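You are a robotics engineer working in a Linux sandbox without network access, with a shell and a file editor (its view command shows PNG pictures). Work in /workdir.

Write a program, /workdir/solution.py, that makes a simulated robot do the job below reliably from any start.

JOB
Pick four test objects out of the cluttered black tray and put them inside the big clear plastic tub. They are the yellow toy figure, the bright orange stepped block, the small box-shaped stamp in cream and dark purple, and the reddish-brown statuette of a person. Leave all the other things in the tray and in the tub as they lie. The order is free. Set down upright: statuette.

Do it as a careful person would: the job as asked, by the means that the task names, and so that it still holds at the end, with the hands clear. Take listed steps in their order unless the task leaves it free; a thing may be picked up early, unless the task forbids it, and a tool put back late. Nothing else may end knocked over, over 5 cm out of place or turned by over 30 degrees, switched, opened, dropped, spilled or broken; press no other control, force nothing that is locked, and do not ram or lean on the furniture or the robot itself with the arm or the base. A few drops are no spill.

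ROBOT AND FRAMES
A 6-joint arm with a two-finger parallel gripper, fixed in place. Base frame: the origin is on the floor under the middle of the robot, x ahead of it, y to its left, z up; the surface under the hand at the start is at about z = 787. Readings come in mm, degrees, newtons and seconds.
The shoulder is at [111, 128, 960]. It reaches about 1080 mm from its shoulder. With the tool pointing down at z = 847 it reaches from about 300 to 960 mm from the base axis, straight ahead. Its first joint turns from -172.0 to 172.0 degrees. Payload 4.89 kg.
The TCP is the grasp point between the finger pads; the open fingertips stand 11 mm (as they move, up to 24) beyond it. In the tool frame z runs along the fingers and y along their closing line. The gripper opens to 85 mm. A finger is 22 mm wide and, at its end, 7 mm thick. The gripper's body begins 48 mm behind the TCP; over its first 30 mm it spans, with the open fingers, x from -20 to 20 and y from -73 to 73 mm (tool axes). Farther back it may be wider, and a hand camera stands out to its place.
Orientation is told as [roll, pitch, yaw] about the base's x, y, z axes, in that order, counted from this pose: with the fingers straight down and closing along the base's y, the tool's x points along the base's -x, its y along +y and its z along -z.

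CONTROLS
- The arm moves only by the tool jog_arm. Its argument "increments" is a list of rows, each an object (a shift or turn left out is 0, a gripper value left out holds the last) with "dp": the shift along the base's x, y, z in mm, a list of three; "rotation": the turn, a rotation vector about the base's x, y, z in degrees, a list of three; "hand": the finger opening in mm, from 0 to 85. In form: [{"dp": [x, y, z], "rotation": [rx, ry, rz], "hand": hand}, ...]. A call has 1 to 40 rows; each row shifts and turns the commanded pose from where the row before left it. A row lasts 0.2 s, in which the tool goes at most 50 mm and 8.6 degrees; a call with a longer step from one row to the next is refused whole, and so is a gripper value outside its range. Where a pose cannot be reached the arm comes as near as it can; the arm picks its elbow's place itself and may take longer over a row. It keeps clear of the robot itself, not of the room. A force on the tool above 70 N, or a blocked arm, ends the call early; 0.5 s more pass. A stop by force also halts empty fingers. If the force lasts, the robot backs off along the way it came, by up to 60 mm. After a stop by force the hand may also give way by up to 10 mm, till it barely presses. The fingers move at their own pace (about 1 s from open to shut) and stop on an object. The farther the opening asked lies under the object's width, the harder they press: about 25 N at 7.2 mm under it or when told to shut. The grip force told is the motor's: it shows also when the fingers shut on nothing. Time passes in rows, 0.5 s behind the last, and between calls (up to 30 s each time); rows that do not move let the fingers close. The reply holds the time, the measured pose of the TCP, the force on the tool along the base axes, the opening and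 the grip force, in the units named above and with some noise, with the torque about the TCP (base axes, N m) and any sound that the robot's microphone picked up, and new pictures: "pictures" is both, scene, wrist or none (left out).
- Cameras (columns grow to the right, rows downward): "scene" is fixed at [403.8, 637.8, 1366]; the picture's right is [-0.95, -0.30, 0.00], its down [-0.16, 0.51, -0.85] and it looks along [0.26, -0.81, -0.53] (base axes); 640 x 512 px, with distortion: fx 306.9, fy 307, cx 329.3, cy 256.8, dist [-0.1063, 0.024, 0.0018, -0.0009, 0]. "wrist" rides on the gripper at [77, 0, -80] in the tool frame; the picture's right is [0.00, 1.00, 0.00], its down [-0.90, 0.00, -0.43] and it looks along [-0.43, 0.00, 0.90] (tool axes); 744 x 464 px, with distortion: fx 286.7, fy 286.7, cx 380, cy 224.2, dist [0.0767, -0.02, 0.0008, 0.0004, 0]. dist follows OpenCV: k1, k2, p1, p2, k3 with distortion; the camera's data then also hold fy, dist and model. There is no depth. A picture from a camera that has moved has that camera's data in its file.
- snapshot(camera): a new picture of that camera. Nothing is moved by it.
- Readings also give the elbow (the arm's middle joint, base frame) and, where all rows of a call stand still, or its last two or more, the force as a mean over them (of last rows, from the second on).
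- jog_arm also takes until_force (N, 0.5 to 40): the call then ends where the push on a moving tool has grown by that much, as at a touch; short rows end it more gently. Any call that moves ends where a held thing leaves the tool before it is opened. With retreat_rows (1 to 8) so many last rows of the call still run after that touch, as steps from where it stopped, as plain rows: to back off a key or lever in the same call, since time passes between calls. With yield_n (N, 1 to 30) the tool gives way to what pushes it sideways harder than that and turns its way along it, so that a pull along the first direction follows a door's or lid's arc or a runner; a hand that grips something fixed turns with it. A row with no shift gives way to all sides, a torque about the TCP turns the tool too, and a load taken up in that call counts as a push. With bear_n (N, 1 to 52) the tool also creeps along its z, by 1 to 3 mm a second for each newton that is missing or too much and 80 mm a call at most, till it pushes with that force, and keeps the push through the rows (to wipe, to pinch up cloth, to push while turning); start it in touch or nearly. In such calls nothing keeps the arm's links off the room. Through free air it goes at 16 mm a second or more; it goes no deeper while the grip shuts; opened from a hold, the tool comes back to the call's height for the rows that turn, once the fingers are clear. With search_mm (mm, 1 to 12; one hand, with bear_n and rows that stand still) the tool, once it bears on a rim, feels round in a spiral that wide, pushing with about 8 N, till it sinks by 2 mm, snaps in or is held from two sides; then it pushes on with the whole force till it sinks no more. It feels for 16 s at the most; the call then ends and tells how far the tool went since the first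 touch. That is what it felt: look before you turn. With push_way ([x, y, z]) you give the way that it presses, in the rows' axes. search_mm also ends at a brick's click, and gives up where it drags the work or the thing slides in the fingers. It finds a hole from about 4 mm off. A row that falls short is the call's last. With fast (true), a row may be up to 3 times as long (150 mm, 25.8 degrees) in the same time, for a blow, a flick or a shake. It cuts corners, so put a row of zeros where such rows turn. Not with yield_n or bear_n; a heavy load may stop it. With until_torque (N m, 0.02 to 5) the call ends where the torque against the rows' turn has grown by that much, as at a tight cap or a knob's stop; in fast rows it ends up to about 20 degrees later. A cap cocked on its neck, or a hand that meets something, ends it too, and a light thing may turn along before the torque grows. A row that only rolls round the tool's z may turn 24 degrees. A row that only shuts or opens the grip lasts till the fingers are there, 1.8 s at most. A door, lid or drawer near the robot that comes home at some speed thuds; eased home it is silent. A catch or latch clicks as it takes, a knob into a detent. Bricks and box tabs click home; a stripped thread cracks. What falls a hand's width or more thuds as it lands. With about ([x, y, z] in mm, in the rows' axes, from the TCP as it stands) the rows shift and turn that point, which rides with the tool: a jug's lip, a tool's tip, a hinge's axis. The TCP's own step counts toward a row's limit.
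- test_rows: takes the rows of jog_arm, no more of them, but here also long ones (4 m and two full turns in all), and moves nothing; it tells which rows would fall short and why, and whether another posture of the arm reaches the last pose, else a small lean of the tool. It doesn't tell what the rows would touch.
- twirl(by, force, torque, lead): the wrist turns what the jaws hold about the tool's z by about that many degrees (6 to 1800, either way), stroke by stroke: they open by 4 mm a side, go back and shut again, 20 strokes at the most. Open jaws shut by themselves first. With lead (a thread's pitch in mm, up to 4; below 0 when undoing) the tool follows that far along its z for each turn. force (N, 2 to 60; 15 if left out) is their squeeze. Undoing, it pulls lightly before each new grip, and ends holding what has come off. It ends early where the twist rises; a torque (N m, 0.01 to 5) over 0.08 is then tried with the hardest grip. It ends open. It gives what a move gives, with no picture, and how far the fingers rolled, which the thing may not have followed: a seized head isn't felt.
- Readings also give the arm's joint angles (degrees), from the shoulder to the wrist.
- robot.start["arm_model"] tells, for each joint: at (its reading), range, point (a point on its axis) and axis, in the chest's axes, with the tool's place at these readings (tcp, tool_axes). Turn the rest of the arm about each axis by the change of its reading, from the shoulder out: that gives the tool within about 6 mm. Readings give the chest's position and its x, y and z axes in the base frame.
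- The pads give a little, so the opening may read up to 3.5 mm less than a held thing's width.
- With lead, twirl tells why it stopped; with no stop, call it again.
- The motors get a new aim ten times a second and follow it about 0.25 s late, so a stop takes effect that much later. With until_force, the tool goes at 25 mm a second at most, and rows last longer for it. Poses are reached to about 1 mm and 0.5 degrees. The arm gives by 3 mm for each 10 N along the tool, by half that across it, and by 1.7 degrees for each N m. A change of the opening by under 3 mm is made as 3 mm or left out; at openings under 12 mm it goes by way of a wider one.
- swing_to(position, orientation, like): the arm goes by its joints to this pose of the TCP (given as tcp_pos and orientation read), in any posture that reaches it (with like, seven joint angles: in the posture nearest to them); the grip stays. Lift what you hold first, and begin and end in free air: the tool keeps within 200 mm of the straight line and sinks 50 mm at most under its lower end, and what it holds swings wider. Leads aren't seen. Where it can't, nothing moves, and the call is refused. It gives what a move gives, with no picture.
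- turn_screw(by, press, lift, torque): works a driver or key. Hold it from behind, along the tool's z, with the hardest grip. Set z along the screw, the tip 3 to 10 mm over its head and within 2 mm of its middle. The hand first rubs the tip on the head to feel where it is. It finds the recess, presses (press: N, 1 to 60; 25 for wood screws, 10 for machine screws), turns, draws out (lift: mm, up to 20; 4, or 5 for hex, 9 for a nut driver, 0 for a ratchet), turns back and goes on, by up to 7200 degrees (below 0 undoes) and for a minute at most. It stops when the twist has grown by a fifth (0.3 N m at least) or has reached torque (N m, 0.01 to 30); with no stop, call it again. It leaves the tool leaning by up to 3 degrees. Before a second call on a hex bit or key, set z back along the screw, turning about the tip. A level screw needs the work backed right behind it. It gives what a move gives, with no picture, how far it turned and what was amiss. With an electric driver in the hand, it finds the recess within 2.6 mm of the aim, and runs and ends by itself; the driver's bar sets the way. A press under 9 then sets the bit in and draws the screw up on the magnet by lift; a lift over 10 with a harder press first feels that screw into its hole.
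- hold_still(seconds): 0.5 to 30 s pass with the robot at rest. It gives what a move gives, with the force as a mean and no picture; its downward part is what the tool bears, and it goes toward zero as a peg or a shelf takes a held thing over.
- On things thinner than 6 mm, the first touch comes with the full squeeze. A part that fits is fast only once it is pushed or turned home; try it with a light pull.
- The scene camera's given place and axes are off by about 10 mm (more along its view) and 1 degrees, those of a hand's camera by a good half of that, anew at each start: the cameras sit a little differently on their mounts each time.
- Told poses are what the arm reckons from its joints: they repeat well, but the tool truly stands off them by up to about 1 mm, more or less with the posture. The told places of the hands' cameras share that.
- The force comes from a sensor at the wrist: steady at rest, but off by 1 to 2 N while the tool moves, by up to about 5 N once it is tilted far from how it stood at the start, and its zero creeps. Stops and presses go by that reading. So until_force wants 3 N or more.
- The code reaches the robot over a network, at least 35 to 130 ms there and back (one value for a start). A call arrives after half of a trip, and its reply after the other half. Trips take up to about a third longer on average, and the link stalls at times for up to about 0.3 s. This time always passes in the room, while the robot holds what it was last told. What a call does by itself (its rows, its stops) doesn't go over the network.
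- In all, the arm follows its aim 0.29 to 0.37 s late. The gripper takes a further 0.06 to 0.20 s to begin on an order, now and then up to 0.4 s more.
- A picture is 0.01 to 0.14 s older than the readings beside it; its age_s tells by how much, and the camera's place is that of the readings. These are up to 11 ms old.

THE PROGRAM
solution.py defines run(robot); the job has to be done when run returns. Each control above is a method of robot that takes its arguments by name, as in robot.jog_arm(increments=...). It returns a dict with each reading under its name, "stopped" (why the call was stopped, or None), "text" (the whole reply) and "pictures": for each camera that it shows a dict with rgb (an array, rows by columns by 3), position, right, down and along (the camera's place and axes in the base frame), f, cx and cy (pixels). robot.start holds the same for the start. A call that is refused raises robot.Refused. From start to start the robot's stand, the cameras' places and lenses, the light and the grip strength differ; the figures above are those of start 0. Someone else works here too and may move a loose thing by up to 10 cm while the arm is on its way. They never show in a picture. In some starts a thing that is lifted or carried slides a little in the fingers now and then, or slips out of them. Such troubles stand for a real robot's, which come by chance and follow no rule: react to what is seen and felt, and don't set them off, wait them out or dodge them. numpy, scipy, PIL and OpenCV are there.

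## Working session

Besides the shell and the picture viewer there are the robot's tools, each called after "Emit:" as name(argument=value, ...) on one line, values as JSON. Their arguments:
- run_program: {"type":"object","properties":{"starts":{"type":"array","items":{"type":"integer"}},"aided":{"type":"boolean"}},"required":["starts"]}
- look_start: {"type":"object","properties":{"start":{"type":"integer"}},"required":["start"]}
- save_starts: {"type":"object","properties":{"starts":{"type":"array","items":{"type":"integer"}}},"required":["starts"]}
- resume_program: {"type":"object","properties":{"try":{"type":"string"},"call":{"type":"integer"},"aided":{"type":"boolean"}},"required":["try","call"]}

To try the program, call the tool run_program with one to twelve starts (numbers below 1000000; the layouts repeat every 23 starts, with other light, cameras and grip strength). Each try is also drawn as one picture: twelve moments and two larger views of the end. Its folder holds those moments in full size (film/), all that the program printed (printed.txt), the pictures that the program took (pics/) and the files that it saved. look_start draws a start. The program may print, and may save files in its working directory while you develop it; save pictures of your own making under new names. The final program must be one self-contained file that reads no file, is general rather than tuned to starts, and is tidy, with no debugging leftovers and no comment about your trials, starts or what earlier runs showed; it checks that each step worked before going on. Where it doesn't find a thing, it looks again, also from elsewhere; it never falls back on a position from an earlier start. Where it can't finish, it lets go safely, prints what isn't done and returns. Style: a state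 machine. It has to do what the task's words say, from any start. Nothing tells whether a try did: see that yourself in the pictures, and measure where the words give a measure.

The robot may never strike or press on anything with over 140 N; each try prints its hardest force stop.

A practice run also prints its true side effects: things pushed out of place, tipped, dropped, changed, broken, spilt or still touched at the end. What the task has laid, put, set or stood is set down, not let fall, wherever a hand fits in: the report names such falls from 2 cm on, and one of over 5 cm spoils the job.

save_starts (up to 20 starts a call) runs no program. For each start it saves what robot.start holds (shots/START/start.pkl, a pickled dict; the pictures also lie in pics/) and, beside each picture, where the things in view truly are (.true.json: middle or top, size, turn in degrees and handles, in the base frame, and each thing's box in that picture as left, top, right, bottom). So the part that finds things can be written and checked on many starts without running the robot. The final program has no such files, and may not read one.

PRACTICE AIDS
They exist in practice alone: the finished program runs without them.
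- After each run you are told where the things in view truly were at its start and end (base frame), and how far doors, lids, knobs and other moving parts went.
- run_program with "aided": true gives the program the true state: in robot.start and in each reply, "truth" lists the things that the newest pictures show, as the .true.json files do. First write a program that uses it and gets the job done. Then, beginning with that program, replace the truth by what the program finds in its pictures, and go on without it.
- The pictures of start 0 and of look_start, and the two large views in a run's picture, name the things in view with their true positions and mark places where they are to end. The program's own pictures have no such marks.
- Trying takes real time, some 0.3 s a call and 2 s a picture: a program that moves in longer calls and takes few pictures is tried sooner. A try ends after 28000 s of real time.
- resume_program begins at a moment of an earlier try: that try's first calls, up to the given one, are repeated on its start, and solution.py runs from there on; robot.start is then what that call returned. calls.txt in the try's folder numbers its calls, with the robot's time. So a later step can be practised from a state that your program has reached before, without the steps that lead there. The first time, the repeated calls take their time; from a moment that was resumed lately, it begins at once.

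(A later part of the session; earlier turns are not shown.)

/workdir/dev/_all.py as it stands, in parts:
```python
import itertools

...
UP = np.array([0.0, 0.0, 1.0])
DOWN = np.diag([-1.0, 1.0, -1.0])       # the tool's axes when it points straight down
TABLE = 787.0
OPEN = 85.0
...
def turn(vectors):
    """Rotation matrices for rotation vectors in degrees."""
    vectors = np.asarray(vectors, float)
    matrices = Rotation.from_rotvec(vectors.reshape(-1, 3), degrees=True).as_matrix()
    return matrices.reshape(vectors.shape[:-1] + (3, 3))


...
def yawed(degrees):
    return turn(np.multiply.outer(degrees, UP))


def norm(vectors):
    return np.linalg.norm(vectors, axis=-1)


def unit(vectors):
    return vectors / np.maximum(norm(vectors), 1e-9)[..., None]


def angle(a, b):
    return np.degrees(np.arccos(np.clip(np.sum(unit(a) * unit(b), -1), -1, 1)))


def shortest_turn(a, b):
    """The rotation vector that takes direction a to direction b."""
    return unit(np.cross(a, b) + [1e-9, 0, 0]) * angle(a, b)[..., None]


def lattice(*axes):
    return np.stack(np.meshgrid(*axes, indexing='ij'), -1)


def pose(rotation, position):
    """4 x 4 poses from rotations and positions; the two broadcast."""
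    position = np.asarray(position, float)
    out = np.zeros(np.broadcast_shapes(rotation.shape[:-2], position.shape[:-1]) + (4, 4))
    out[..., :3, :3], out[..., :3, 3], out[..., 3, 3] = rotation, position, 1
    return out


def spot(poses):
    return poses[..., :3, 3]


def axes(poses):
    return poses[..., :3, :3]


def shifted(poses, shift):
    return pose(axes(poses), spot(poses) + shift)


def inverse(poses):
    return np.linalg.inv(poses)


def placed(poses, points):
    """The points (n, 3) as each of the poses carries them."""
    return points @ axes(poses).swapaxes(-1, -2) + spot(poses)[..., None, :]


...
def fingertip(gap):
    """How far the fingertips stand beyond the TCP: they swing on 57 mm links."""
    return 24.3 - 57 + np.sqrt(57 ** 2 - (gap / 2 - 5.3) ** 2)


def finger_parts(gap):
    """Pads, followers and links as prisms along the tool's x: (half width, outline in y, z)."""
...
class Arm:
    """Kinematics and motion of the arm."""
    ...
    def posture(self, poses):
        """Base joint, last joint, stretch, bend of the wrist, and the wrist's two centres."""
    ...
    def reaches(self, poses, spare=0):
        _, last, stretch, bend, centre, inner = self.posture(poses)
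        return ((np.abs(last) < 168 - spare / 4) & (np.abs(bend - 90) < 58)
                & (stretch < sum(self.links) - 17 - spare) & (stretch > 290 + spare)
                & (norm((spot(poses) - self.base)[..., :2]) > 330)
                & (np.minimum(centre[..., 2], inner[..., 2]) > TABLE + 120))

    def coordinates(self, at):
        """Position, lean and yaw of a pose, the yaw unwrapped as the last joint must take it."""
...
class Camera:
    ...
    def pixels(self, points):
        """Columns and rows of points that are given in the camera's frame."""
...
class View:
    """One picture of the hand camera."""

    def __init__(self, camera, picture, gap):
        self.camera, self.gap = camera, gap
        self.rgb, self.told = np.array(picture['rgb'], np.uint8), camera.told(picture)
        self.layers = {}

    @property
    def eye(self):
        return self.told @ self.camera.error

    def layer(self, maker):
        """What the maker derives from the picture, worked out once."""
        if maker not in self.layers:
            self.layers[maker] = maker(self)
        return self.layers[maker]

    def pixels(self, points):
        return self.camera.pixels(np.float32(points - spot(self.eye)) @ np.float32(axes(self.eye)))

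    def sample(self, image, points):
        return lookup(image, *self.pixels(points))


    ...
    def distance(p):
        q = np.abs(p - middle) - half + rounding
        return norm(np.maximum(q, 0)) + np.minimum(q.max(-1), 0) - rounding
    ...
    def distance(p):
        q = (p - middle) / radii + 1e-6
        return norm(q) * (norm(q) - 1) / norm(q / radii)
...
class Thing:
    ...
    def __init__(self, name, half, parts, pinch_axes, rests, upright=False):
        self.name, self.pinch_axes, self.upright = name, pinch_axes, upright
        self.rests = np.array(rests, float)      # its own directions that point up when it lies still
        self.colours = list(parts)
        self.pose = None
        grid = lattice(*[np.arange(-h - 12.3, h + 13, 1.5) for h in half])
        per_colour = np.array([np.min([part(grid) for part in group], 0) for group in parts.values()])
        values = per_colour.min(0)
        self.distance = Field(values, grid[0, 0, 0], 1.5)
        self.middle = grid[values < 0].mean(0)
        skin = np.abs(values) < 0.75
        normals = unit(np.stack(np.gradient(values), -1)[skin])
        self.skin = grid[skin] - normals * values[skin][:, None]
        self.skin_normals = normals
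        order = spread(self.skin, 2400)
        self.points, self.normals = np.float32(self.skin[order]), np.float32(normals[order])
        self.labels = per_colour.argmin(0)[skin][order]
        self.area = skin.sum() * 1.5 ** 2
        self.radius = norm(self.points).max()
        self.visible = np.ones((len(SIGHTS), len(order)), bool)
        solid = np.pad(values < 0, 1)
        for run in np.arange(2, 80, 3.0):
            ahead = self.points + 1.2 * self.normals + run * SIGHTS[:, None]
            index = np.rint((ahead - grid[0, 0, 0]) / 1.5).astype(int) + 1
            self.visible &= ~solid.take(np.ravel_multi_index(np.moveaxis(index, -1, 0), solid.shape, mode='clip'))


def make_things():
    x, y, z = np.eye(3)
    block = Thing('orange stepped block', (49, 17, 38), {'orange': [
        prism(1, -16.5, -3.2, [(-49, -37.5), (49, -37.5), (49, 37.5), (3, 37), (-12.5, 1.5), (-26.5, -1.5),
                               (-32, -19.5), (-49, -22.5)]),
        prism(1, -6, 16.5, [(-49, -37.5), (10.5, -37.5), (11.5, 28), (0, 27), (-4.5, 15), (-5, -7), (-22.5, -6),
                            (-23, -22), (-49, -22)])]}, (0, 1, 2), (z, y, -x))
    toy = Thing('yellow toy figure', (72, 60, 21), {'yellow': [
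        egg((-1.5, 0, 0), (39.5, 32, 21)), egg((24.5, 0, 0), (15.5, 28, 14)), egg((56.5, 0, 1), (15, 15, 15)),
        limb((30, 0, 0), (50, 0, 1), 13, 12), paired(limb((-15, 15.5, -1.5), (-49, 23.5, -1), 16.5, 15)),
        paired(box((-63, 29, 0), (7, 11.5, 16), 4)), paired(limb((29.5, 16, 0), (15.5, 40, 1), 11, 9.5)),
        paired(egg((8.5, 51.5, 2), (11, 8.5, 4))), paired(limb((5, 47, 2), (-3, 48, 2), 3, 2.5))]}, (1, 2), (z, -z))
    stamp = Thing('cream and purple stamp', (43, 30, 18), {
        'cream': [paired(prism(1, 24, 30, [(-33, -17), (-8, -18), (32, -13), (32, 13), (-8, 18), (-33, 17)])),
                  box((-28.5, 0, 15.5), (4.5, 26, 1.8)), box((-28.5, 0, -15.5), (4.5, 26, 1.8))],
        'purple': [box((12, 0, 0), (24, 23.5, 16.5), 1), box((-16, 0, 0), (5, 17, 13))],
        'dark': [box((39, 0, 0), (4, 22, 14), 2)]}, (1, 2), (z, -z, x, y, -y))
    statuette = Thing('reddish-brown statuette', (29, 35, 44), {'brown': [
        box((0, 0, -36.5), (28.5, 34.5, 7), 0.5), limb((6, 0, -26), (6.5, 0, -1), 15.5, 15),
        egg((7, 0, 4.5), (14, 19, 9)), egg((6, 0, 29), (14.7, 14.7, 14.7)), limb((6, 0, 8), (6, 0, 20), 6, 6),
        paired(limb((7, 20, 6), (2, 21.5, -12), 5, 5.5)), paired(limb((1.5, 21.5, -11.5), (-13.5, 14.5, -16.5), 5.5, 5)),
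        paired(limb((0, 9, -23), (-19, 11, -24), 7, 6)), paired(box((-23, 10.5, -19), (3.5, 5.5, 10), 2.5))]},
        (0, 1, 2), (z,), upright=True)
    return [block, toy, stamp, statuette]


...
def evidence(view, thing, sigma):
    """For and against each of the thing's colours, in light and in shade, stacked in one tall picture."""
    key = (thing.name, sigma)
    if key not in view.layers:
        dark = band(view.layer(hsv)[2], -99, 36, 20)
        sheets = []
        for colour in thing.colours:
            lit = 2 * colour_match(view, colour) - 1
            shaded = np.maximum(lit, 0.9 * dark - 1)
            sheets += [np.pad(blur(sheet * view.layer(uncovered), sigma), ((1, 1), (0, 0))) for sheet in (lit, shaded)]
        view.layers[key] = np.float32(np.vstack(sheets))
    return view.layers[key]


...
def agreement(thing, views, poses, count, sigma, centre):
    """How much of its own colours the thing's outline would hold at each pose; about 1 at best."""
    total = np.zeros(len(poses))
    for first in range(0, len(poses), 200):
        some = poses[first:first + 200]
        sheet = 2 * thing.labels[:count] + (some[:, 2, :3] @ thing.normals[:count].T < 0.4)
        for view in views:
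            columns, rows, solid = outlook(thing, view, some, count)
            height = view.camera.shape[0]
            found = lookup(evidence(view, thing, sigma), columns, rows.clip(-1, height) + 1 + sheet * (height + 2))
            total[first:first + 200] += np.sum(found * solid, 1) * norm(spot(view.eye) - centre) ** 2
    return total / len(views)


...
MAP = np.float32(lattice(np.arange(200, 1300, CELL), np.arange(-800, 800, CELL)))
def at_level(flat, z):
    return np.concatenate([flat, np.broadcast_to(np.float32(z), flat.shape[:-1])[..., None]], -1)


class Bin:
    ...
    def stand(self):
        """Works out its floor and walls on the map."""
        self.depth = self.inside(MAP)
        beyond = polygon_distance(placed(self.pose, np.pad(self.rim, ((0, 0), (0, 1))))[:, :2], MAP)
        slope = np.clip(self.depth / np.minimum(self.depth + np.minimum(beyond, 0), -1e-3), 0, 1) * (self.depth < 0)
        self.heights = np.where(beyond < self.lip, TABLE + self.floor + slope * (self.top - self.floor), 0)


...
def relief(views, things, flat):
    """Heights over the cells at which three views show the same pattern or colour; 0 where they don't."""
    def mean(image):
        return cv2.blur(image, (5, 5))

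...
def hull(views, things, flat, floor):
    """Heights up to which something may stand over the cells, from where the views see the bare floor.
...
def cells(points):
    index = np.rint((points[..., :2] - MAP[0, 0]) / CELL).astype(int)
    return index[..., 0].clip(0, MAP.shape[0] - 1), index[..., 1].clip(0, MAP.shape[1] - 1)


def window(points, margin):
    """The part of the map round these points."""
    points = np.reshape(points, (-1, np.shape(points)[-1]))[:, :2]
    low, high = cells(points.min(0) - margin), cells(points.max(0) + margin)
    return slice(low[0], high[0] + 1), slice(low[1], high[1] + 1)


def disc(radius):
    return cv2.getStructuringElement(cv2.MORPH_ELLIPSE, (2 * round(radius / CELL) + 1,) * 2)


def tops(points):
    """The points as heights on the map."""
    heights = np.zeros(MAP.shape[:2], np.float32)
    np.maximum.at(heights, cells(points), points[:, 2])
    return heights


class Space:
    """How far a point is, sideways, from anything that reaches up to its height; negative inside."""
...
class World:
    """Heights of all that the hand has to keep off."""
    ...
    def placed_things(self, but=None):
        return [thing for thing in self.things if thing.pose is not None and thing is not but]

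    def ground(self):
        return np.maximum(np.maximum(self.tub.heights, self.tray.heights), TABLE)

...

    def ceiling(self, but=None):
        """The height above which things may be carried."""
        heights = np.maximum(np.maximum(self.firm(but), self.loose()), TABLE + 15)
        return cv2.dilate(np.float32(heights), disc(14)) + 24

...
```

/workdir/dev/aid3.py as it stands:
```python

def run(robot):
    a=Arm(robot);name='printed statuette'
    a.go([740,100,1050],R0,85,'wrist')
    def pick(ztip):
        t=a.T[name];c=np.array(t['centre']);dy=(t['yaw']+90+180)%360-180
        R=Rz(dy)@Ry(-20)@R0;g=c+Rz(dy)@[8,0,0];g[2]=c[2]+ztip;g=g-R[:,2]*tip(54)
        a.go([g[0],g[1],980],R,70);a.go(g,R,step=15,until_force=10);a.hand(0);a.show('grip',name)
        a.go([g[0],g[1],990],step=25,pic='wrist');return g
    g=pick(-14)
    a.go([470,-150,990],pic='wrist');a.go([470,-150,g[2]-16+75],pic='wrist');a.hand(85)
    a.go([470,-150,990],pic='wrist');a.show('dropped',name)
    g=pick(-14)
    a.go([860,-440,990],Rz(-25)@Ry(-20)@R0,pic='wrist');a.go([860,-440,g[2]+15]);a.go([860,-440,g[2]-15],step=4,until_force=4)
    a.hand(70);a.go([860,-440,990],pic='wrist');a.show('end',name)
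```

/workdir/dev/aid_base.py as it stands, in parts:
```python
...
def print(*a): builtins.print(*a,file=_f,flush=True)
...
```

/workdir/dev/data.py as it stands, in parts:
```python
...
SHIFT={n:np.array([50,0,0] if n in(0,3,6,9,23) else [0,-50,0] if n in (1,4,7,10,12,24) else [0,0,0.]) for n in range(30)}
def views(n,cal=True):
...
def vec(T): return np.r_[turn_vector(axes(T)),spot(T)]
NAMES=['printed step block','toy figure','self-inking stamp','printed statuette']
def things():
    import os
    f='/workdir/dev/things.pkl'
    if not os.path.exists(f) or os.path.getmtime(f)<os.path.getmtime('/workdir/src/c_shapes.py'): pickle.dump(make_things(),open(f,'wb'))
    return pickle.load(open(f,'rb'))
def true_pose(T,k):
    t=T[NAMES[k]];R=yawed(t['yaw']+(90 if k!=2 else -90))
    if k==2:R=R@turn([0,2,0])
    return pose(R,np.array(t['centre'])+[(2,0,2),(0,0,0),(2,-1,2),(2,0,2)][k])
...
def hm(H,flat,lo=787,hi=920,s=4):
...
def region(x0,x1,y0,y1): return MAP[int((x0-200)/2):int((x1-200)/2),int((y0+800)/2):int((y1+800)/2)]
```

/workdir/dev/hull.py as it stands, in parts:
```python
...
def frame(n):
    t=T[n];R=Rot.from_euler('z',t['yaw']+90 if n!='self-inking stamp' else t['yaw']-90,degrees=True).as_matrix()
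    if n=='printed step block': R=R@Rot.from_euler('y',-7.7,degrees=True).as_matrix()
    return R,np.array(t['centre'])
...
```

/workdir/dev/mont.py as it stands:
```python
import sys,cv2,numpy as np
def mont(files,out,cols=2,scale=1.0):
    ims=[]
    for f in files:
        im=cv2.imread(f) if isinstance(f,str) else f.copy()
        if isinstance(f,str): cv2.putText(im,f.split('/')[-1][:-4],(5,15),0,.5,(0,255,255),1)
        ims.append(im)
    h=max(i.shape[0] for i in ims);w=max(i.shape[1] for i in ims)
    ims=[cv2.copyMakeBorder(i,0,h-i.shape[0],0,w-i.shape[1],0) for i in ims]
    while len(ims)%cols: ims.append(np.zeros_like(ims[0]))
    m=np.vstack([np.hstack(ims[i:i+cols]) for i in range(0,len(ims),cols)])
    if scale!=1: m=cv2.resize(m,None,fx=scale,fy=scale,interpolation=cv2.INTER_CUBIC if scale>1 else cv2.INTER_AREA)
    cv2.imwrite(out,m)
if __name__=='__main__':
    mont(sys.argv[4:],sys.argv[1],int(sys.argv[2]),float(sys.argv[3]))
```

```bash
cd /workdir; python - <<'E'
import re
p='src/c_shapes.py';s=open(p).read()
s=s.replace("(-23, -22), (-49, -22)])]}, (0, 1, 2), (z, y, -x))","(-23, -22), (-49, -22)])]}, (0, 1, 2), (z, y, -y, (0.75, 0, -0.66)))")
s=s.replace("(1, 2), (z, -z, x, y, -y))","(1, 2), (z, -z, x, -x, y, -y))")
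s=s.replace("(0, 1, 2), (z,), upright=True)","(0, 1, 2), (z, (-1, 0, -0.13), (1, 0, -0.1), (0, 1, -0.26), (0, -1, -0.26)), upright=True)")
s=s.replace("self.rests = np.array(rests, float)      # its own","self.rests = unit(np.array(rests, float))      # its own")
open(p,'w').write(s)
p='src/d_find.py';s=open(p).read()
s=s.replace("view.layers[key] = np.float32(np.vstack(sheets))","view.layers[key] = np.int16(np.vstack(sheets) * 1000)")
s=s.replace("sheet = 2 * thing.labels[:count] + (some[:, 2, :3] @ thing.normals[:count].T < 0.4)\n        for view in views:\n",
"sideways = some[:, 2, :3] @ thing.normals[:count].T < 0.4\n        for view in views:\n            sheet = 2 * thing.labels[:count] + (sideways | view.shaded)\n")
s=s.replace("    return total / len(views)\n","    return total / (1000 * len(views))\n")
open(p,'w').write(s)
p='src/b_camera.py';s=open(p).read()
s=s.replace('''    """One picture of the hand camera."""

    def __init__(self, camera, picture, gap):
        self.camera, self.gap = camera, gap
''','''    """One picture of the hand camera; shaded tells that the hand's shadow lies on what is looked for."""

    def __init__(self, camera, picture, gap, shaded=False):
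        self.camera, self.gap, self.shaded = camera, gap, shaded
''')
open(p,'w').write(s)
p='src/e_world.py';s=open(p).read()
a=s.index("    def ceiling(self, but=None):")
s=s[:a]+'''    def cluttered(self):
        """The tray's inside but for what has been seen to be bare, and all loose things."""
        return np.maximum(self.loose(), (self.tray.depth > 0) * ~self.inspected * (TABLE + self.tray.top + 20))

    def ceiling(self, but=None):
        """The height above which the hand and its load may travel."""
        heights = np.maximum(np.maximum(self.firm(but), self.cluttered()), TABLE + 15)
        return cv2.dilate(np.float32(heights), disc(12)) + 32

    def sense_clutter(self, views, middle):
        part = window(middle, 120)
        known = ((self.tub.heights > 0) & (self.tub.depth < 4)) | ((self.tray.heights > 0) & (self.tray.depth < 0))
        for thing in self.placed_things():
            known |= tops(placed(thing.pose, thing.skin)) > 0
        heights = relief(views, self.placed_things(), MAP[part]) * (1 - cv2.dilate(np.uint8(known), disc(4))[part])
        self.clutter[part] = heights * (heights > self.ground()[part] + 6)

    def sense_floor(self, views, area, z):
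        """Maps what stands on a plain floor at height z."""
        part = window(MAP[area], 0)
        heights = np.zeros_like(self.contents)
        heights[part] = hull(views, self.placed_things(), MAP[part], at_level(MAP[area][::15], z))
        self.contents[area] = cv2.morphologyEx(heights * area, cv2.MORPH_CLOSE, disc(14))[area]
        self.clutter[area] = 0
'''
s=s.replace('''    def cluttered(self):
        """The tray's inside but for what has been seen to be bare, and all loose things."""
        return np.maximum(self.loose(), (self.tray.depth > 0) * ~self.inspected * (TABLE + self.tray.top + 20))

''','').replace("heights = np.maximum(np.maximum(self.firm(but), self.cluttered()), TABLE + 15)\n","heights = np.max([self.firm(but), self.loose(), (self.tray.depth > 0) * (TABLE + self.tray.top + 12)], 0)\n").replace("return cv2.dilate(np.float32(heights), disc(12)) + 32","return cv2.dilate(np.float32(np.maximum(heights, TABLE + 15)), disc(12)) + 32")
open(p,'w').write(s)
E
cat > src/f_plan.py <<'E'


# ---------------------------------------------------------------- planning

def hand_points(gap):
    """Points on the fingers, the palm, the gripper's body and the camera, in the tool's frame."""
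    points = []
    for half, outline in finger_parts(gap):
        rim = np.linspace(outline, np.roll(outline, 1, 0), 4, endpoint=False).reshape(-1, 2)
        points += [np.insert(rim, 0, x, 1) for x in (-half, half)] + [np.insert(outline, 0, 0, 1)]
    points.append(lattice([-18, -6, 6, 18], [-20, -10, 0, 10, 20], [-48]).reshape(-1, 3))
    around = yawed(np.arange(0, 360, 24))[:, 0]
    points += [radius * around + z * UP for radius, z in ((38, -60), (38, -85), (40, -110), (45, -140), (45, -175))]
    cube = lattice(*[[-1, 0, 1]] * 3).reshape(-1, 3)
    return np.vstack(points + [22 * cube + (77, 0, -81), 16 * cube[::2] + (-48, 0, -115)])


HANDS = np.float32([hand_points(gap) for gap in range(0, 88, 2)])


def hand(gaps):
    return HANDS[np.rint(np.clip(gaps, 0, OPEN) / 2).astype(int)]


def backed(tools, distance):
    return shifted(tools, -distance * tools[..., :3, 2])


def lean(tools):
    return angle(tools[..., :3, 2], -UP)


def pinches_along(thing, frame):
    """The firm pinches with the tool's axes along this frame of the thing: rows of the TCP, the middle of the
    pressed patch, the width, and how far the thing may slide before it is lost."""
    local = thing.skin @ frame
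    corner = local.min(0) - (10, 0, 36)
    index = np.rint((local - corner) / 2).astype(int)
    faces = np.full((2, index[:, 0].max() + 6, index[:, 2].max() + 18), -999, np.float32)
    for face, side in zip(faces, (1, -1)):
        np.maximum.at(face, (index[:, 0], index[:, 2]), side * local[:, 1])
    pads = np.lib.stride_tricks.sliding_window_view(faces[..., :-2], (11, 19), (1, 2))[:, ::2]
    touch = pads.max((3, 4))
    patch = (pads >= touch[..., None, None] - 1.5).all(0)[..., 2:-2, :-2]
    swept = ndimage.maximum_filter1d(np.maximum.accumulate(faces, 2), 15, 1)[:, 5:-5:2, 20:]
    width = touch.sum(0)
    i, j = np.nonzero((patch.sum((2, 3)) >= 6) & (width > 8) & (width < 76) & (swept.sum(0) < width + 3))
    patch, width = patch[i, j], width[i, j]
    tips = np.stack([corner[0] + 4 * i + 10, (touch[0] - touch[1])[i, j] / 2, corner[2] + 2 * j + 36], 1)
    pad = lattice(np.arange(-6, 7, 2), [0], np.arange(-36, -3, 2))[:, 0]
    middles = tips + np.einsum('nuw,uwc->nc', patch, pad) / patch.sum((1, 2))[:, None]
    tcps = tips - np.multiply.outer(fingertip(width), UP)
    free = thing.distance((hand(width + 10) + tcps[:, None] + 2 * UP) @ frame.T).min(1) > 2
    return np.c_[tcps @ frame.T, middles @ frame.T, width, 36 - 2 * patch.any(1).argmax(1)][free]


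class Pinches:
    """All the ways in which the fingers can take a thing, in its own frame."""

    def __init__(self, thing):
        frames = np.vstack([np.roll(np.eye(3), axis - 1, 0) @ turn(np.outer(np.arange(0, 360, 15), (0, 1, 0)))
                            for axis in thing.pinch_axes])
        found = [pinches_along(thing, frame) for frame in frames]
        ways = np.repeat(np.arange(len(frames)), [len(rows) for rows in found])
        self.ways, rows = np.r_[ways, ways + len(frames)], np.vstack(found * 2)
        self.holds = pose(np.vstack([frames, frames @ yawed(180)])[self.ways], rows[:, :3])
        self.patches, self.widths, self.depths = rows[:, 3:6], rows[:, 6], rows[:, 7]
        self.doubts = np.zeros(len(rows))

    def doubt(self, grasp, amount):
        """Makes this grasp and those like it less welcome."""
        apart = norm(spot(self.holds) - spot(grasp.hold)) / 20 + angle(self.holds[:, :3, 2], grasp.hold[:3, 2]) / 50
        alike = np.abs(self.holds[:, :3, 1] @ grasp.hold[:3, 1]) > 0.9
        self.doubts += amount * alike * np.maximum(1 - apart, 0)


Grasp = collections.namedtuple('Grasp', 'merit tool hold patch width opening')
Berth = collections.namedtuple('Berth', 'merit tool pose route')


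def clearance(space, poses, points):
    """The least room round the points at each of the poses."""
    room = np.zeros(len(poses))
    for first in range(0, len(poses), 500):
        some = slice(first, first + 500)
        room[some] = space(placed(np.float32(poses[some]), points[some] if points.ndim == 3 else points)).min(1)
    return room


def lack(room, wanted):
    return np.maximum(wanted - room, 0)


class Planner:
    """Finds routes and grasps for one thing, as the world stands."""

    def __init__(self, arm, world, thing=None):
        self.arm, self.world, self.thing = arm, world, thing
        self.firm, self.loose, self.ceiling = world.firm(thing), world.loose(), world.ceiling(thing)
        self.over_wrist = cv2.dilate(self.ceiling, np.ones((45, 45))) + 35
        self.delicate = cv2.dilate(np.float32((self.loose > 0) * (1 + (world.tub.depth > 0))), disc(20))

    def feasible(self, tools, spare=0):
        """Whether the arm reaches the poses with its wrist clear of the room."""
        good = self.arm.reaches(tools, spare)
        for joint in self.arm.posture(tools)[4:]:
            good &= joint[..., 2] > self.over_wrist[cells(joint)]
        return good

    def route(self, start, end, gap, load=None):
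        """The cost and the poses of a way from above start to above end, with the load's points in the
        tool's frame. It keeps low and carries nothing over other things where it needn't."""
        a, b = self.arm.coordinates(start), self.arm.coordinates(end)
        count = int(max(norm(b[:2] - a[:2]) / (45 if load is None else 24), norm(b[3:] - a[3:]) / 7)) + 3
        t = np.linspace(0, 1, count)[:, None]
        line = a + t * (b - a)
        bends = lattice(*[np.arange(-4, 5)] * 2).reshape(-1, 2) * min(110, norm(b[:2] - a[:2]) / 4)
        aside = bends @ (3 * t * (1 - t) * np.c_[1 - t, t]).T
        tools = pose(turn(line[:, 3:] * (1, 1, 0)) @ yawed(line[:, 5]) @ DOWN,
                     line[:, :3] + aside[..., None] * unit(np.cross((b - a)[:3], UP)))
        points = placed(np.float32(tools), hand(gap) if load is None else np.vstack([hand(gap), load]))
        need = spot(tools)[..., 2] + np.max(self.ceiling[cells(points)] - points[..., 2], -1)
        steps = norm(np.diff(spot(tools)[..., :2], axis=1, prepend=spot(tools)[:, :1, :2]))
        run = np.cumsum(steps, 1)
        slack = 0.8 * np.maximum(np.abs(run[:, None] - run[..., None]) - 30, 0)
        spot(tools)[..., 2] = np.maximum(spot(tools)[..., 2], np.max(need[:, None] - slack, -1))
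        cost = run[:, -1] + np.abs(np.diff(spot(tools)[..., 2], axis=1)).sum(1) / 2 + norm(b[3:] - a[3:]) / 2
        if load is not None:
            cost += 3 * np.sum(self.delicate[cells(points[..., -len(load):, :])].mean(-1) * steps, 1)
        cost[~self.feasible(tools).all(1)] = np.inf
        return cost.min(), tools[cost.argmin()]

    def grasps(self, pinches, steepest):
        """The best grasp for each way of the tool, best first."""
        thing = self.thing
        tools = thing.pose @ pinches.holds
        levers = norm(((pinches.patches - thing.middle) @ axes(thing.pose).T)[:, :2])
        merits = pinches.depths - 0.4 * levers - 0.12 * lean(tools) - pinches.doubts
        lowest = placed(thing.pose, thing.points)[:, 2].min()
        tips = (spot(tools)[:, 2] + fingertip(pinches.widths) * tools[:, 2, 2] - 11 * np.abs(tools[:, 2, 0])
                - (pinches.widths / 2 + 8) * np.abs(tools[:, 2, 1]))
        used = np.flatnonzero((lean(tools) < steepest) & (tips > lowest + 3))
        used = used[self.feasible(tools[used], 4) & self.feasible(shifted(tools[used], 110 * UP))]
        tools, merits, widths = tools[used], merits[used], pinches.widths[used]
        part = window(spot(thing.pose), 230)
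        firm, loose = Space(self.firm, part), Space(self.loose, part)

        def trouble(poses, gaps):
            room = clearance(firm, poses, hand(gaps))
            return (np.where(room < 2, np.inf, 2.5 * lack(room, 6))
                    + 2 * lack(clearance(loose, poses, hand(gaps)), 5))

        openings = np.minimum(widths + [[20], [14], [10]], OPEN)
        troubles = np.array([np.max([trouble(backed(tools, back), gaps) for back in (0, 14, 28, 45)], 0)
                             + 0.4 * lack(gaps - widths, 20) for gaps in openings])
        merits = merits - np.maximum(troubles.min(0), trouble(tools, widths))
        order = np.argsort(-merits)[:np.isfinite(merits).sum()]
        order = order[np.sort(np.unique(pinches.ways[used][order], return_index=True)[1])]
        return [Grasp(merits[k], tools[k], pinches.holds[used[k]], pinches.patches[used[k]], widths[k],
                      openings[troubles[:, k].argmin(), k]) for k in order]


class Berths:
    """The places on a floor where a thing may be set down."""

    def __init__(self, planner, area, z):
        self.planner, self.thing, self.z = planner, planner.thing, z
        self.space = Space(np.maximum(planner.firm, planner.loose), window(MAP[area], 150))
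        self.spots = MAP[::4, ::4][area[::4, ::4]]
        self.spots = self.spots[self.space(at_level(self.spots, z + 8)) > 15]
        self.known = {}

    def resting(self, rest):
        """The thing's free poses on one of its sides, and the room round it at each."""
        if rest not in self.known:
            up = self.thing.rests[rest]
            rotations = yawed(np.arange(0, 360, 10)) @ turn(shortest_turn(up, UP))
            poses = pose(rotations[:, None], at_level(self.spots, self.z - np.min(self.thing.skin @ up))).reshape(-1, 4, 4)
            for count in (24, 300):
                room = clearance(self.space, shifted(poses, 8 * UP), self.thing.points[:count])
                poses, room = poses[room > 7], room[room > 7]
            self.known[rest] = poses, room
        return self.known[rest]

    def best(self, start, hold, width, rests, steepest):
        """The best berth for the thing as it is held, on one of these sides; None if there is none."""
        planner, found = self.planner, []
        load = placed(inverse(hold), self.thing.points[:120])
        for rest in rests:
            tilt = angle(hold[:3, 2], -self.thing.rests[rest])
            if tilt > steepest:
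                continue
            poses, room = self.resting(rest)
            tools = poses @ hold
            merits = (-1.2 * lack(room, 22) - 0.15 * tilt - norm(spot(tools) - spot(start)) / 80
                      - 3 * ~planner.feasible(tools, 25))
            used = np.flatnonzero(planner.feasible(tools, 6) & planner.feasible(shifted(tools, 70 * UP)))
            for back in (0, 20, 40):
                room = clearance(self.space, backed(tools[used], back), hand(width + 14))
                merits[used] -= 0.5 * lack(room, 16)
                used = used[room > 4]
            for _ in range(min(10, len(used))):
                k = used[merits[used].argmax()]
                cost, route = planner.route(start, tools[k], width, load)
                found.append(Berth(merits[k] - cost / 120, tools[k], poses[k], route))
                near = (norm(spot(poses) - spot(poses[k])) < 50) & (angle(tools[:, :3, 0], tools[k, :3, 0]) < 45)
                merits[near] -= 1000
        found = [berth for berth in found if berth.merit > -500]
        return max(found, key=lambda berth: berth.merit, default=None)
E
sed -i 's/^import itertools/import collections\nimport itertools/' src/a_base.py
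cd dev; cat > tp1.py <<'E'
from data import *
import time,sys,os
import _all
n=int(sys.argv[1])
V,T,st=views(n)
class R: start=dict(st,pictures={})
arm=Arm(R)
TH=things();_all.make_things=lambda:TH
W=World()
for b,o in zip((W.tub,W.tray),((890,-322,787),(850,141,787))):
    b.pose=pose(np.eye(3),o+SHIFT[n]);b.stand()
for k,th in enumerate(TH):
    th.pose=true_pose(T,k);th.pose[2,3]+=803-placed(th.pose,th.skin)[:,2].min()
t=time.time();W.sense_floor(V[7:13],W.tub.depth>3,790);print('floor',time.time()-t)
out=[]
for k,th in enumerate(TH):
    t=time.time();W.sense_clutter([v for v in V if v.tag==NAMES[k]],spot(th.pose));t1=time.time()
    P=Pinches(th);t2=time.time();pl=Planner(arm,W,th);G=pl.grasps(P,40);t3=time.time()
    print(th.name,len(P.holds),f'clutter {t1-t:.1f} pinches {t2-t1:.1f} grasps {t3-t2:.1f}')
    B=Berths(pl,W.tub.depth>0,790);best=None
    for g in G:
        if best and g.merit-8<best[0]:break
        t=time.time();b=B.best(g.tool,g.hold,g.width,[0] if th.upright else range(len(th.rests)),45)
        print(f'  {g.merit:.1f}',arm.coordinates(g.tool),spot(g.hold),round(g.width),round(g.opening),'tip',round(g.tool[2,3]+fingertip(g.width)*g.tool[2,2]),'->',b and (round(b.merit,1),arm.coordinates(b.tool)),f'{time.time()-t:.1f}')
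        if b and (best is None or g.merit+b.merit>best[0]): best=(g.merit+b.merit,g,b)
    if best:
        _,g,b=best;th.pose=b.pose;out.append((g,b))
flat=region(450,1200,-560,400);part=window(flat,0)
H=np.maximum(W.firm(),W.loose())[part];s=2
im=hm(H,MAP[part],s=s)
def px(p): return tuple(int(v) for v in ((p[:2]-MAP[part][0,0])/2*s)[::-1])
for g,b in out:
    for r in b.route: cv2.circle(im,px(spot(r)),2,(255,255,255),-1)
    print(spot(b.route)[:,2].round())
    for tl,gap in ((g.tool,g.opening),(b.tool,g.width+14)):
        for p in placed(tl,hand(gap)):
            if p[2]<925: cv2.circle(im,px(p),1,(0,0,0),-1)
cv2.imwrite('t.png',im)
E
python tp1.py 15
```

```text
floor 1.2501580715179443
orange stepped block 36176 clutter 1.1 pinches 2.4 grasps 1.2
  26.6 [705.98  54.55 863.33   1.05  14.96  -4.  ] [ 6.99  0.03 22.83] 33 53 tip 841 -> (np.float64(-13.3), array([ 691.53, -414.04,  850.33,   12.99,    7.5 ,  -60.  ])) 1.2
  26.3 [704.    54.68 863.18   0.    -0.    -4.  ] [ 5.01  0.03 22.68] 33 53 tip 840 -> (np.float64(-13.1), array([ 689.75, -412.7 ,  850.18,    0.  ,   -0.  ,  -70.  ])) 0.8
  25.2 [714.4   53.96 863.36  -1.05 -14.96  -4.  ] [15.43  0.03 22.86] 33 53 tip 841 -> (np.float64(-16.5), array([ 847.2 , -434.65,  850.36,   -2.6 ,  -14.77,  -10.  ])) 0.9
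  24.4 [701.17  54.88 866.65   2.09  29.93  -4.  ] [ 2.17  0.03 26.15] 33 53 tip 847 -> (np.float64(-19.4), array([ 853.86, -431.66,  853.65,   -5.21,  -29.54, -190.  ])) 1.0
  24.1 [709.12  54.33 864.45  -2.09 -29.93  -4.  ] [10.15  0.03 23.95] 33 53 tip 844 -> (np.float64(-18.9), array([ 858.  , -433.73,  851.45,   -5.21,  -29.54,  -10.  ])) 0.9
yellow toy figure 16048 clutter 0.9 pinches 1.3 grasps 0.2
  10.8 [697.52 136.09 822.83   0.    -0.    -3.  ] [-20.5    0.02  -1.16] 70 85 tip 807 -> None 0.1
  3.6 [693.98 136.25 828.02  -0.79 -14.98  -3.  ] [-24.05  -0.01   4.02] 72 85 tip 813 -> None 0.0
  2.7 [694.52 136.22 823.95   0.79  14.98  -3.  ] [-23.51  -0.01  -0.05] 72 85 tip 809 -> None 0.0
  -6.8 [690.03 136.45 824.66   1.57  29.96  -3.  ] [-28.    -0.02   0.66] 75 85 tip 812 -> None 0.0
  -27.6 [767.91 132.38 842.28  -1.57 -29.96  -3.  ] [49.98 -0.   18.28] 30 44 tip 822 -> None 0.2
cream and purple stamp 43090 clutter 1.1 pinches 2.6 grasps 0.6
reddish-brown statuette 29628 clutter 1.1 pinches 2.1 grasps 0.5
  32.2 [891.36 300.05 868.99  15.     0.   -90.  ] [ 6.36  6.05 22.49] 30 50 tip 846 -> (np.float64(-34.6), array([ 823.96, -435.52,  855.99,  -14.1 ,    5.13,   70.  ])) 1.6
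  32.2 [891.36 300.05 868.99  15.     0.    90.  ] [ 6.36  6.05 22.49] 30 50 tip 846 -> (np.float64(-33.7), array([ 842.07, -440.53,  855.99,   -7.5 ,  -12.99,  -30.  ])) 1.2
  30.6 [891.   298.76 871.56  30.     0.   -90.  ] [ 6.    4.76 25.06] 29 49 tip 851 -> (np.float64(-33.3), array([ 940.76, -430.  ,  858.56,    0.  ,  -30.  , -180.  ])) 1.1
  30.6 [891.   298.76 871.56  30.     0.    90.  ] [ 6.    4.76 25.06] 29 49 tip 851 -> (np.float64(-33.3), array([ 940.76, -430.  ,  858.56,    0.  ,  -30.  ,    0.  ])) 1.3
  26.9 [903.15 294.   875.82   0.   -30.     0.  ] [18.15 -0.   29.32] 29 49 tip 855 -> (np.float64(-28.6), array([ 945.87, -435.15,  862.82,   -5.21,  -29.54,  -10.  ])) 1.3
  16.0 [878.83 294.   884.87   0.   -15.     0.  ] [-6.17 -0.   38.37] 29 49 tip 862 -> (np.float64(-32.2), array([ 809.92, -430.93,  871.87,   -2.6 ,  -14.77,  -10.  ])) 1.2
[ 967.  967.  967.  983. 1001. 1016. 1016. 1016. 1016. 1016. 1016. 1016. 1016. 1016. 1016. 1016. 1016. 1016. 1016. 1016. 1014.  985.]
[ 973.  983.  984.  984.  976.  975.  983. 1010. 1012. 1012. 1008. 1010. 1010. 1010. 1010.  996.  990. 1008. 1022. 1024. 1025. 1025. 1025. 1025. 1025. 1022. 1020. 1015.
 1014. 1012. 1007.  996.  980.]
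```

View /workdir/dev/t.png

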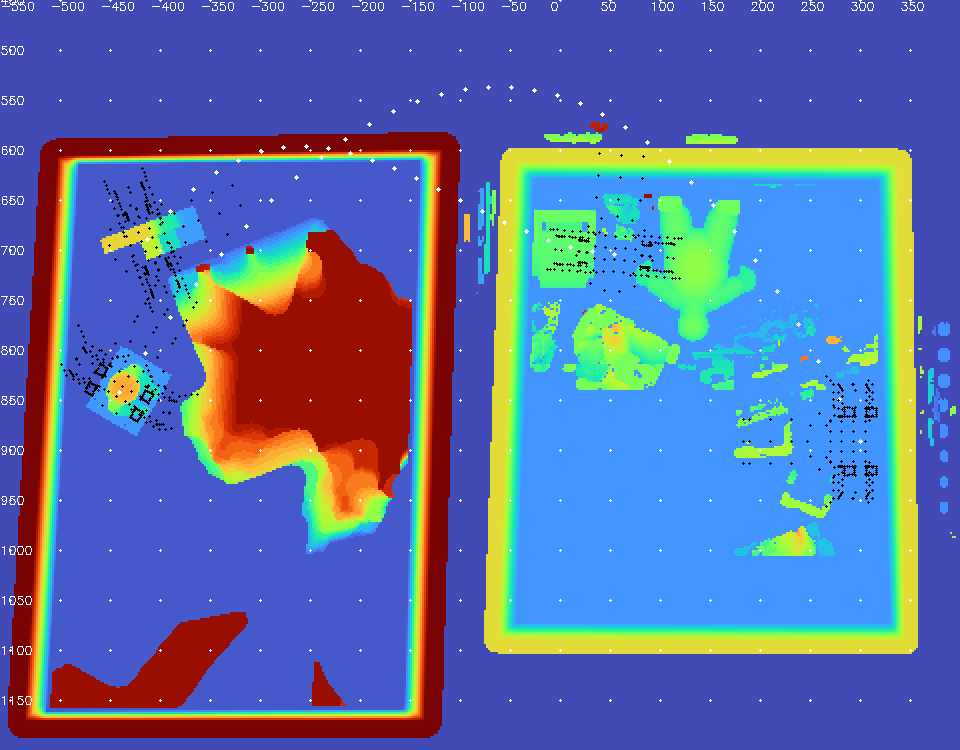

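```bash
cd /workdir/dev; cat > setup.py <<'E'
from data import *
import time,sys,os
import _all
def world(n):
    V,T,st=views(n)
    class R: start=dict(st,pictures={})
    arm=Arm(R)
    TH=things();_all.make_things=lambda:TH
    W=World()
    for b,o in zip((W.tub,W.tray),((890,-322,787),(850,141,787))):
        b.pose=pose(np.eye(3),o+SHIFT[n]);b.stand()
    for k,th in enumerate(TH):
        th.pose=true_pose(T,k);th.pose[2,3]+=803-placed(th.pose,th.skin)[:,2].min()
    W.sense_floor(V[7:13],W.tub.depth>3,790)
    return V,T,arm,W,TH
def pinches(th):
    f=f'/workdir/dev/pin_{th.name[:4]}.pkl'
    if not os.path.exists(f) or os.path.getmtime(f)<os.path.getmtime('/workdir/src/f_plan.py'): pickle.dump(Pinches(th),open(f,'wb'))
    return pickle.load(open(f,'rb'))
E
cat > t.py <<'E'
from setup import *
for n in (15,9,4):
    V,T,arm,W,TH=world(n)
    th=TH[1];TH[0].pose=None
    P=pinches(th);pl=Planner(arm,W,th);G=pl.grasps(P,50)
    B=Berths(pl,W.tub.depth>0,790);B.spots=MAP[::2,::2][(W.tub.depth>40)[::2,::2]];poses,room=B.resting(0)
    rho=norm(spot(poses)[:,:2]-(60,0))
    for lo,hi in ((0,850),(850,900),(900,950),(950,980),(980,1010),(1010,1040)):
        m=(rho>lo)&(rho<=hi)
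        if m.any(): k=np.argmax(room*m);print(n,lo,hi,m.sum(),room[k],vec(poses[k])[2:])
    for g in G:
        tools=poses@g.hold;ok=pl.feasible(tools,0)
        if not ok.any(): print('  none',round(g.merit),arm.coordinates(g.tool));continue
        hr=np.min([clearance(B.space,backed(tools[ok],b),hand(g.width+8)) for b in (0,20,40)],0)
        k=np.argmax(np.minimum(hr,room[ok]))
        print('  ',round(g.merit),arm.coordinates(g.tool),ok.sum(),'hand',hr[k],'obj',room[ok][k],arm.coordinates(tools[ok][k]),arm.posture(tools[ok][k])[2].round())
E
python t.py; grep -n "toy" aid2.py aid3.py | head -20
```

```text
15 0 850 7 9.0 [ 160.  688. -420.  811.]
15 850 900 18 11.0 [  10.  820. -432.  811.]
15 900 950 20 11.0 [   0.  900. -436.  811.]
15 950 980 322 19.0 [  10.  940. -428.  811.]
15 980 1010 2460 30.0 [  90.  984. -404.  811.]
15 1010 1040 2479 29.0 [-160.  980. -420.  811.]
   11 [697.52 136.09 822.83   0.    -0.    -3.  ] 22 hand -5.0 obj 9.0 [ 707.26 -427.03  809.83    0.      0.   -200.  ] 670.0
   4 [693.98 136.25 828.02  -0.79 -14.98  -3.  ] 69 hand 1.0 obj 8.0 [ 925.4  -427.78  815.02   -5.13  -14.1   -20.  ] 799.0
   3 [694.52 136.22 823.95   0.79  14.98  -3.  ] 20 hand -4.0 obj 9.0 [ 834.1  -436.03  810.95   -5.13  -14.1  -200.  ] 721.0
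   -7 [690.03 136.45 824.66   1.57  29.96  -3.  ] 24 hand 13.0 obj 11.0 [ 970.32 -429.56  811.66  -10.26  -28.19 -200.  ] 789.0
   -7 [701.19 135.86 837.94   2.36  44.94  -3.  ] 25 hand 1.0 obj 13.0 [ 996.58 -398.91  824.94   -7.81  -44.32 -190.  ] 768.0
   -17 [767.91 132.38 842.28  -1.57 -29.96  -3.  ] 32 hand 9.0 obj 9.0 [ 949.98 -432.    829.28    0.    -30.      0.  ] 782.0
9 0 850 29 11.0 [   0.  744. -424.  811.]
9 980 1010 79 13.0 [  10.  968. -436.  811.]
9 1010 1040 1102 25.0 [ 180. 1012. -416.  811.]
   11 [747.52 136.09 822.83   0.    -0.    -3.  ] 28 hand -1.0 obj 9.0 [ 729.76 -402.23  809.83    0.     -0.    -60.  ] 676.0
   4 [743.98 136.25 828.02  -0.79 -14.98  -3.  ] 25 hand -7.0 obj 10.0 [ 727.95 -424.01  815.02    0.    -15.      0.  ] 632.0
   3 [744.52 136.22 823.95   0.79  14.98  -3.  ] 28 hand 1.0 obj 9.0 [ 728.88 -405.99  810.95   11.49    9.64  -50.  ] 743.0
   -7 [740.03 136.45 824.66   1.57  29.96  -3.  ] 23 hand -1.0 obj 9.0 [ 712.   -420.02  811.66    0.     30.     -0.  ] 785.0
   -17 [817.91 132.38 842.28  -1.57 -29.96  -3.  ] 27 hand 11.0 obj 9.0 [ 701.03 -402.9   829.28   10.26   28.19 -200.  ] 788.0
4 0 850 1 8.0 [   0.  692. -476.  811.]
4 850 900 1 9.0 [  10.  816. -484.  811.]
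4 900 950 4 9.0 [  10.  820. -484.  811.]
4 950 980 34 13.0 [   0.  908. -484.  811.]
4 980 1010 611 23.0 [ 170.  952. -472.  811.]
4 1010 1040 5058 33.0 [ 180.  976. -464.  811.]
   11 [697.52  87.09 822.83   0.    -0.    -3.  ] 4 hand -7.0 obj 8.0 [ 671.5  -475.98  809.83    0.     -0.      0.  ] 670.0
   4 [693.98  87.25 828.02  -0.79 -14.98  -3.  ] 12 hand -9.0 obj 8.0 [ 667.95 -476.01  815.02    0.    -15.      0.  ] 617.0
   3 [694.52  87.22 823.95   0.79  14.98  -3.  ] 3 hand -7.0 obj 8.0 [ 668.49 -476.01  810.95    0.     15.     -0.  ] 721.0
   -7 [690.03  87.45 824.66   1.57  29.96  -3.  ] 6 hand 3.0 obj 11.0 [ 950.32 -485.56  811.66  -10.26  -28.19 -200.  ] 797.0
   -7 [701.19  86.86 837.94   2.36  44.94  -3.  ] 35 hand 9.0 obj 17.0 [ 979.83 -485.74  824.94  -15.39  -42.29 -200.  ] 789.0
   -17 [767.91  83.38 842.28  -1.57 -29.96  -3.  ] 5 hand 7.0 obj 8.0 [ 933.22 -492.68  829.28   -5.21  -29.54  -10.  ] 790.0
aid2.py:6:          ('toy figure',-14,64,807,0,(450,-110)),
aid2.py:10:        base={'printed statuette':0,'printed step block':-4,'toy figure':-3,'self-inking stamp':-1}[name]
```

```bash
cd /workdir/dev; cat aid2.py; cat aid3.py | head -40; ls ../runs/005_start2 ../runs/006_start2 ../runs/004_start2; cat ../runs/005_start2/printed.txt | head -50
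```

```text
def run(robot):
    a=Arm(robot);a.az=0
    a.go([740,100,1050],R0,85,'wrist')
    jobs=[('printed statuette',8,48,832,-15,(430,330)),
          ('printed step block',6,33,844,0,(450,110)),
          ('toy figure',-14,64,807,0,(450,-110)),
          ('self-inking stamp',0,60,822,0,(430,-330))]
    for name,off,w,ztip,pitch,dst in jobs:
        t=a.T[name];c=np.array(t['centre'])
        base={'printed statuette':0,'printed step block':-4,'toy figure':-3,'self-inking stamp':-1}[name]
        R=Rz(base)@Ry(pitch)@R0
        g=c+Rz(base)@[off,0,0];g[2]=ztip;g=g-R[:,2]*tip(w)
        a.go([g[0]-20,g[1],980],R,min(85,w+18));a.go(g-R[:,2]*70,R,pic='wrist')
        a.go(g,R,step=15,until_force=10,pic='wrist');a.show('at',name);a.held=name
        a.hand(0);a.show('grip',name)
        a.go(g+[0,0,30],step=10);a.show('lift',name)
        a.go([g[0]-20,g[1],980],step=25,pic='wrist');a.show('lift',name)
        a.go([dst[0],dst[1],980],Ry(pitch)@R0,step=25);a.go([dst[0],dst[1],g[2]],step=25)
        a.go([dst[0],dst[1],g[2]-25],step=4,until_force=4);a.show('touch',name)
        a.hand(85);a.held=None;a.go([a.p[0],a.p[1],980],step=25);a.show('up',name)
    for name,*_ in jobs:
        T=np.array(a.T[name]['centre'])
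        a0=np.degrees(np.arctan2(T[1],T[0]-60))-20
        seq=[(az,33,225,0) for az in (0,45,90,135)]+[(az,62,200,5) for az in (155,100,45,-10,-65,-120,-160)]+[(az,33,225,0) for az in (-140,-90,-45)]+[(0,89,210,22)]
        for az,el,d,up in seq:
            p,R=lookat(T,az+a0,el,d,up)
            if p[2]<900 or a.p[2]<900:
                a.go([a.p[0],a.p[1],930]);a.go([p[0],p[1],930],R)
            r=a.go(p,R,pic='wrist');r['tag']=name
        a.go([a.p[0],a.p[1],980],R0)
    pickle.dump(a.log,open('log.pkl','wb'))

def run(robot):
    a=Arm(robot);name='printed statuette'
    a.go([740,100,1050],R0,85,'wrist')
    def pick(ztip):
        t=a.T[name];c=np.array(t['centre']);dy=(t['yaw']+90+180)%360-180
        R=Rz(dy)@Ry(-20)@R0;g=c+Rz(dy)@[8,0,0];g[2]=c[2]+ztip;g=g-R[:,2]*tip(54)
        a.go([g[0],g[1],980],R,70);a.go(g,R,step=15,until_force=10);a.hand(0);a.show('grip',name)
        a.go([g[0],g[1],990],step=25,pic='wrist');return g
    g=pick(-14)
    a.go([470,-150,990],pic='wrist');a.go([470,-150,g[2]-16+75],pic='wrist');a.hand(85)
    a.go([470,-150,990],pic='wrist');a.show('dropped',name)
    g=pick(-14)
    a.go([860,-440,990],Rz(-25)@Ry(-20)@R0,pic='wrist');a.go([860,-440,g[2]+15]);a.go([860,-440,g[2]-15],step=4,until_force=4)
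    a.hand(70);a.go([860,-440,990],pic='wrist');a.show('end',name)
../runs/004_start2:
calls.txt
film
film.png
log.pkl
pics
printed.txt
solution.py

../runs/006_start2:
calls.txt
film
film.png
log.pkl
out.txt
pics
printed.txt
solution.pyls: cannot access '../runs/005_start2': No such file or directory
cat: ../runs/005_start2/printed.txt: No such file or directory
```

```bash
cd /workdir/dev; cat > t.py <<'E'
from setup import *
V,T,arm,W,TH=world(15)
vs=[v for v in V if v.tag==NAMES[2]]+[V[5],V[1]]
ims=[]
for v in vs:
    im=cv2.resize(bgr(v,.5),None,fx=3,fy=3,interpolation=cv2.INTER_CUBIC)
    for poly,z,col in ((W.tray.foot,16,(0,255,0)),(W.tray.rim,76,(0,255,255))):
        c=placed(W.tray.pose,np.c_[poly,[z]*4])
        for a,b in zip(c,np.roll(c,1,0)):
            for u,w in zip(*v.pixels(np.linspace(a,b,60))): cv2.circle(im,(int(u*3+1),int(w*3+1)),1,col,-1)
    u,w=[int(a[0]*3) for a in v.pixels(spot(TH[2].pose)[None])];im=cv2.copyMakeBorder(im,250,250,250,250,0);ims.append(im[w:w+500,u:u+500])
mont(ims,'t.png',3)
E
python t.py
```

```text
(no output)
```

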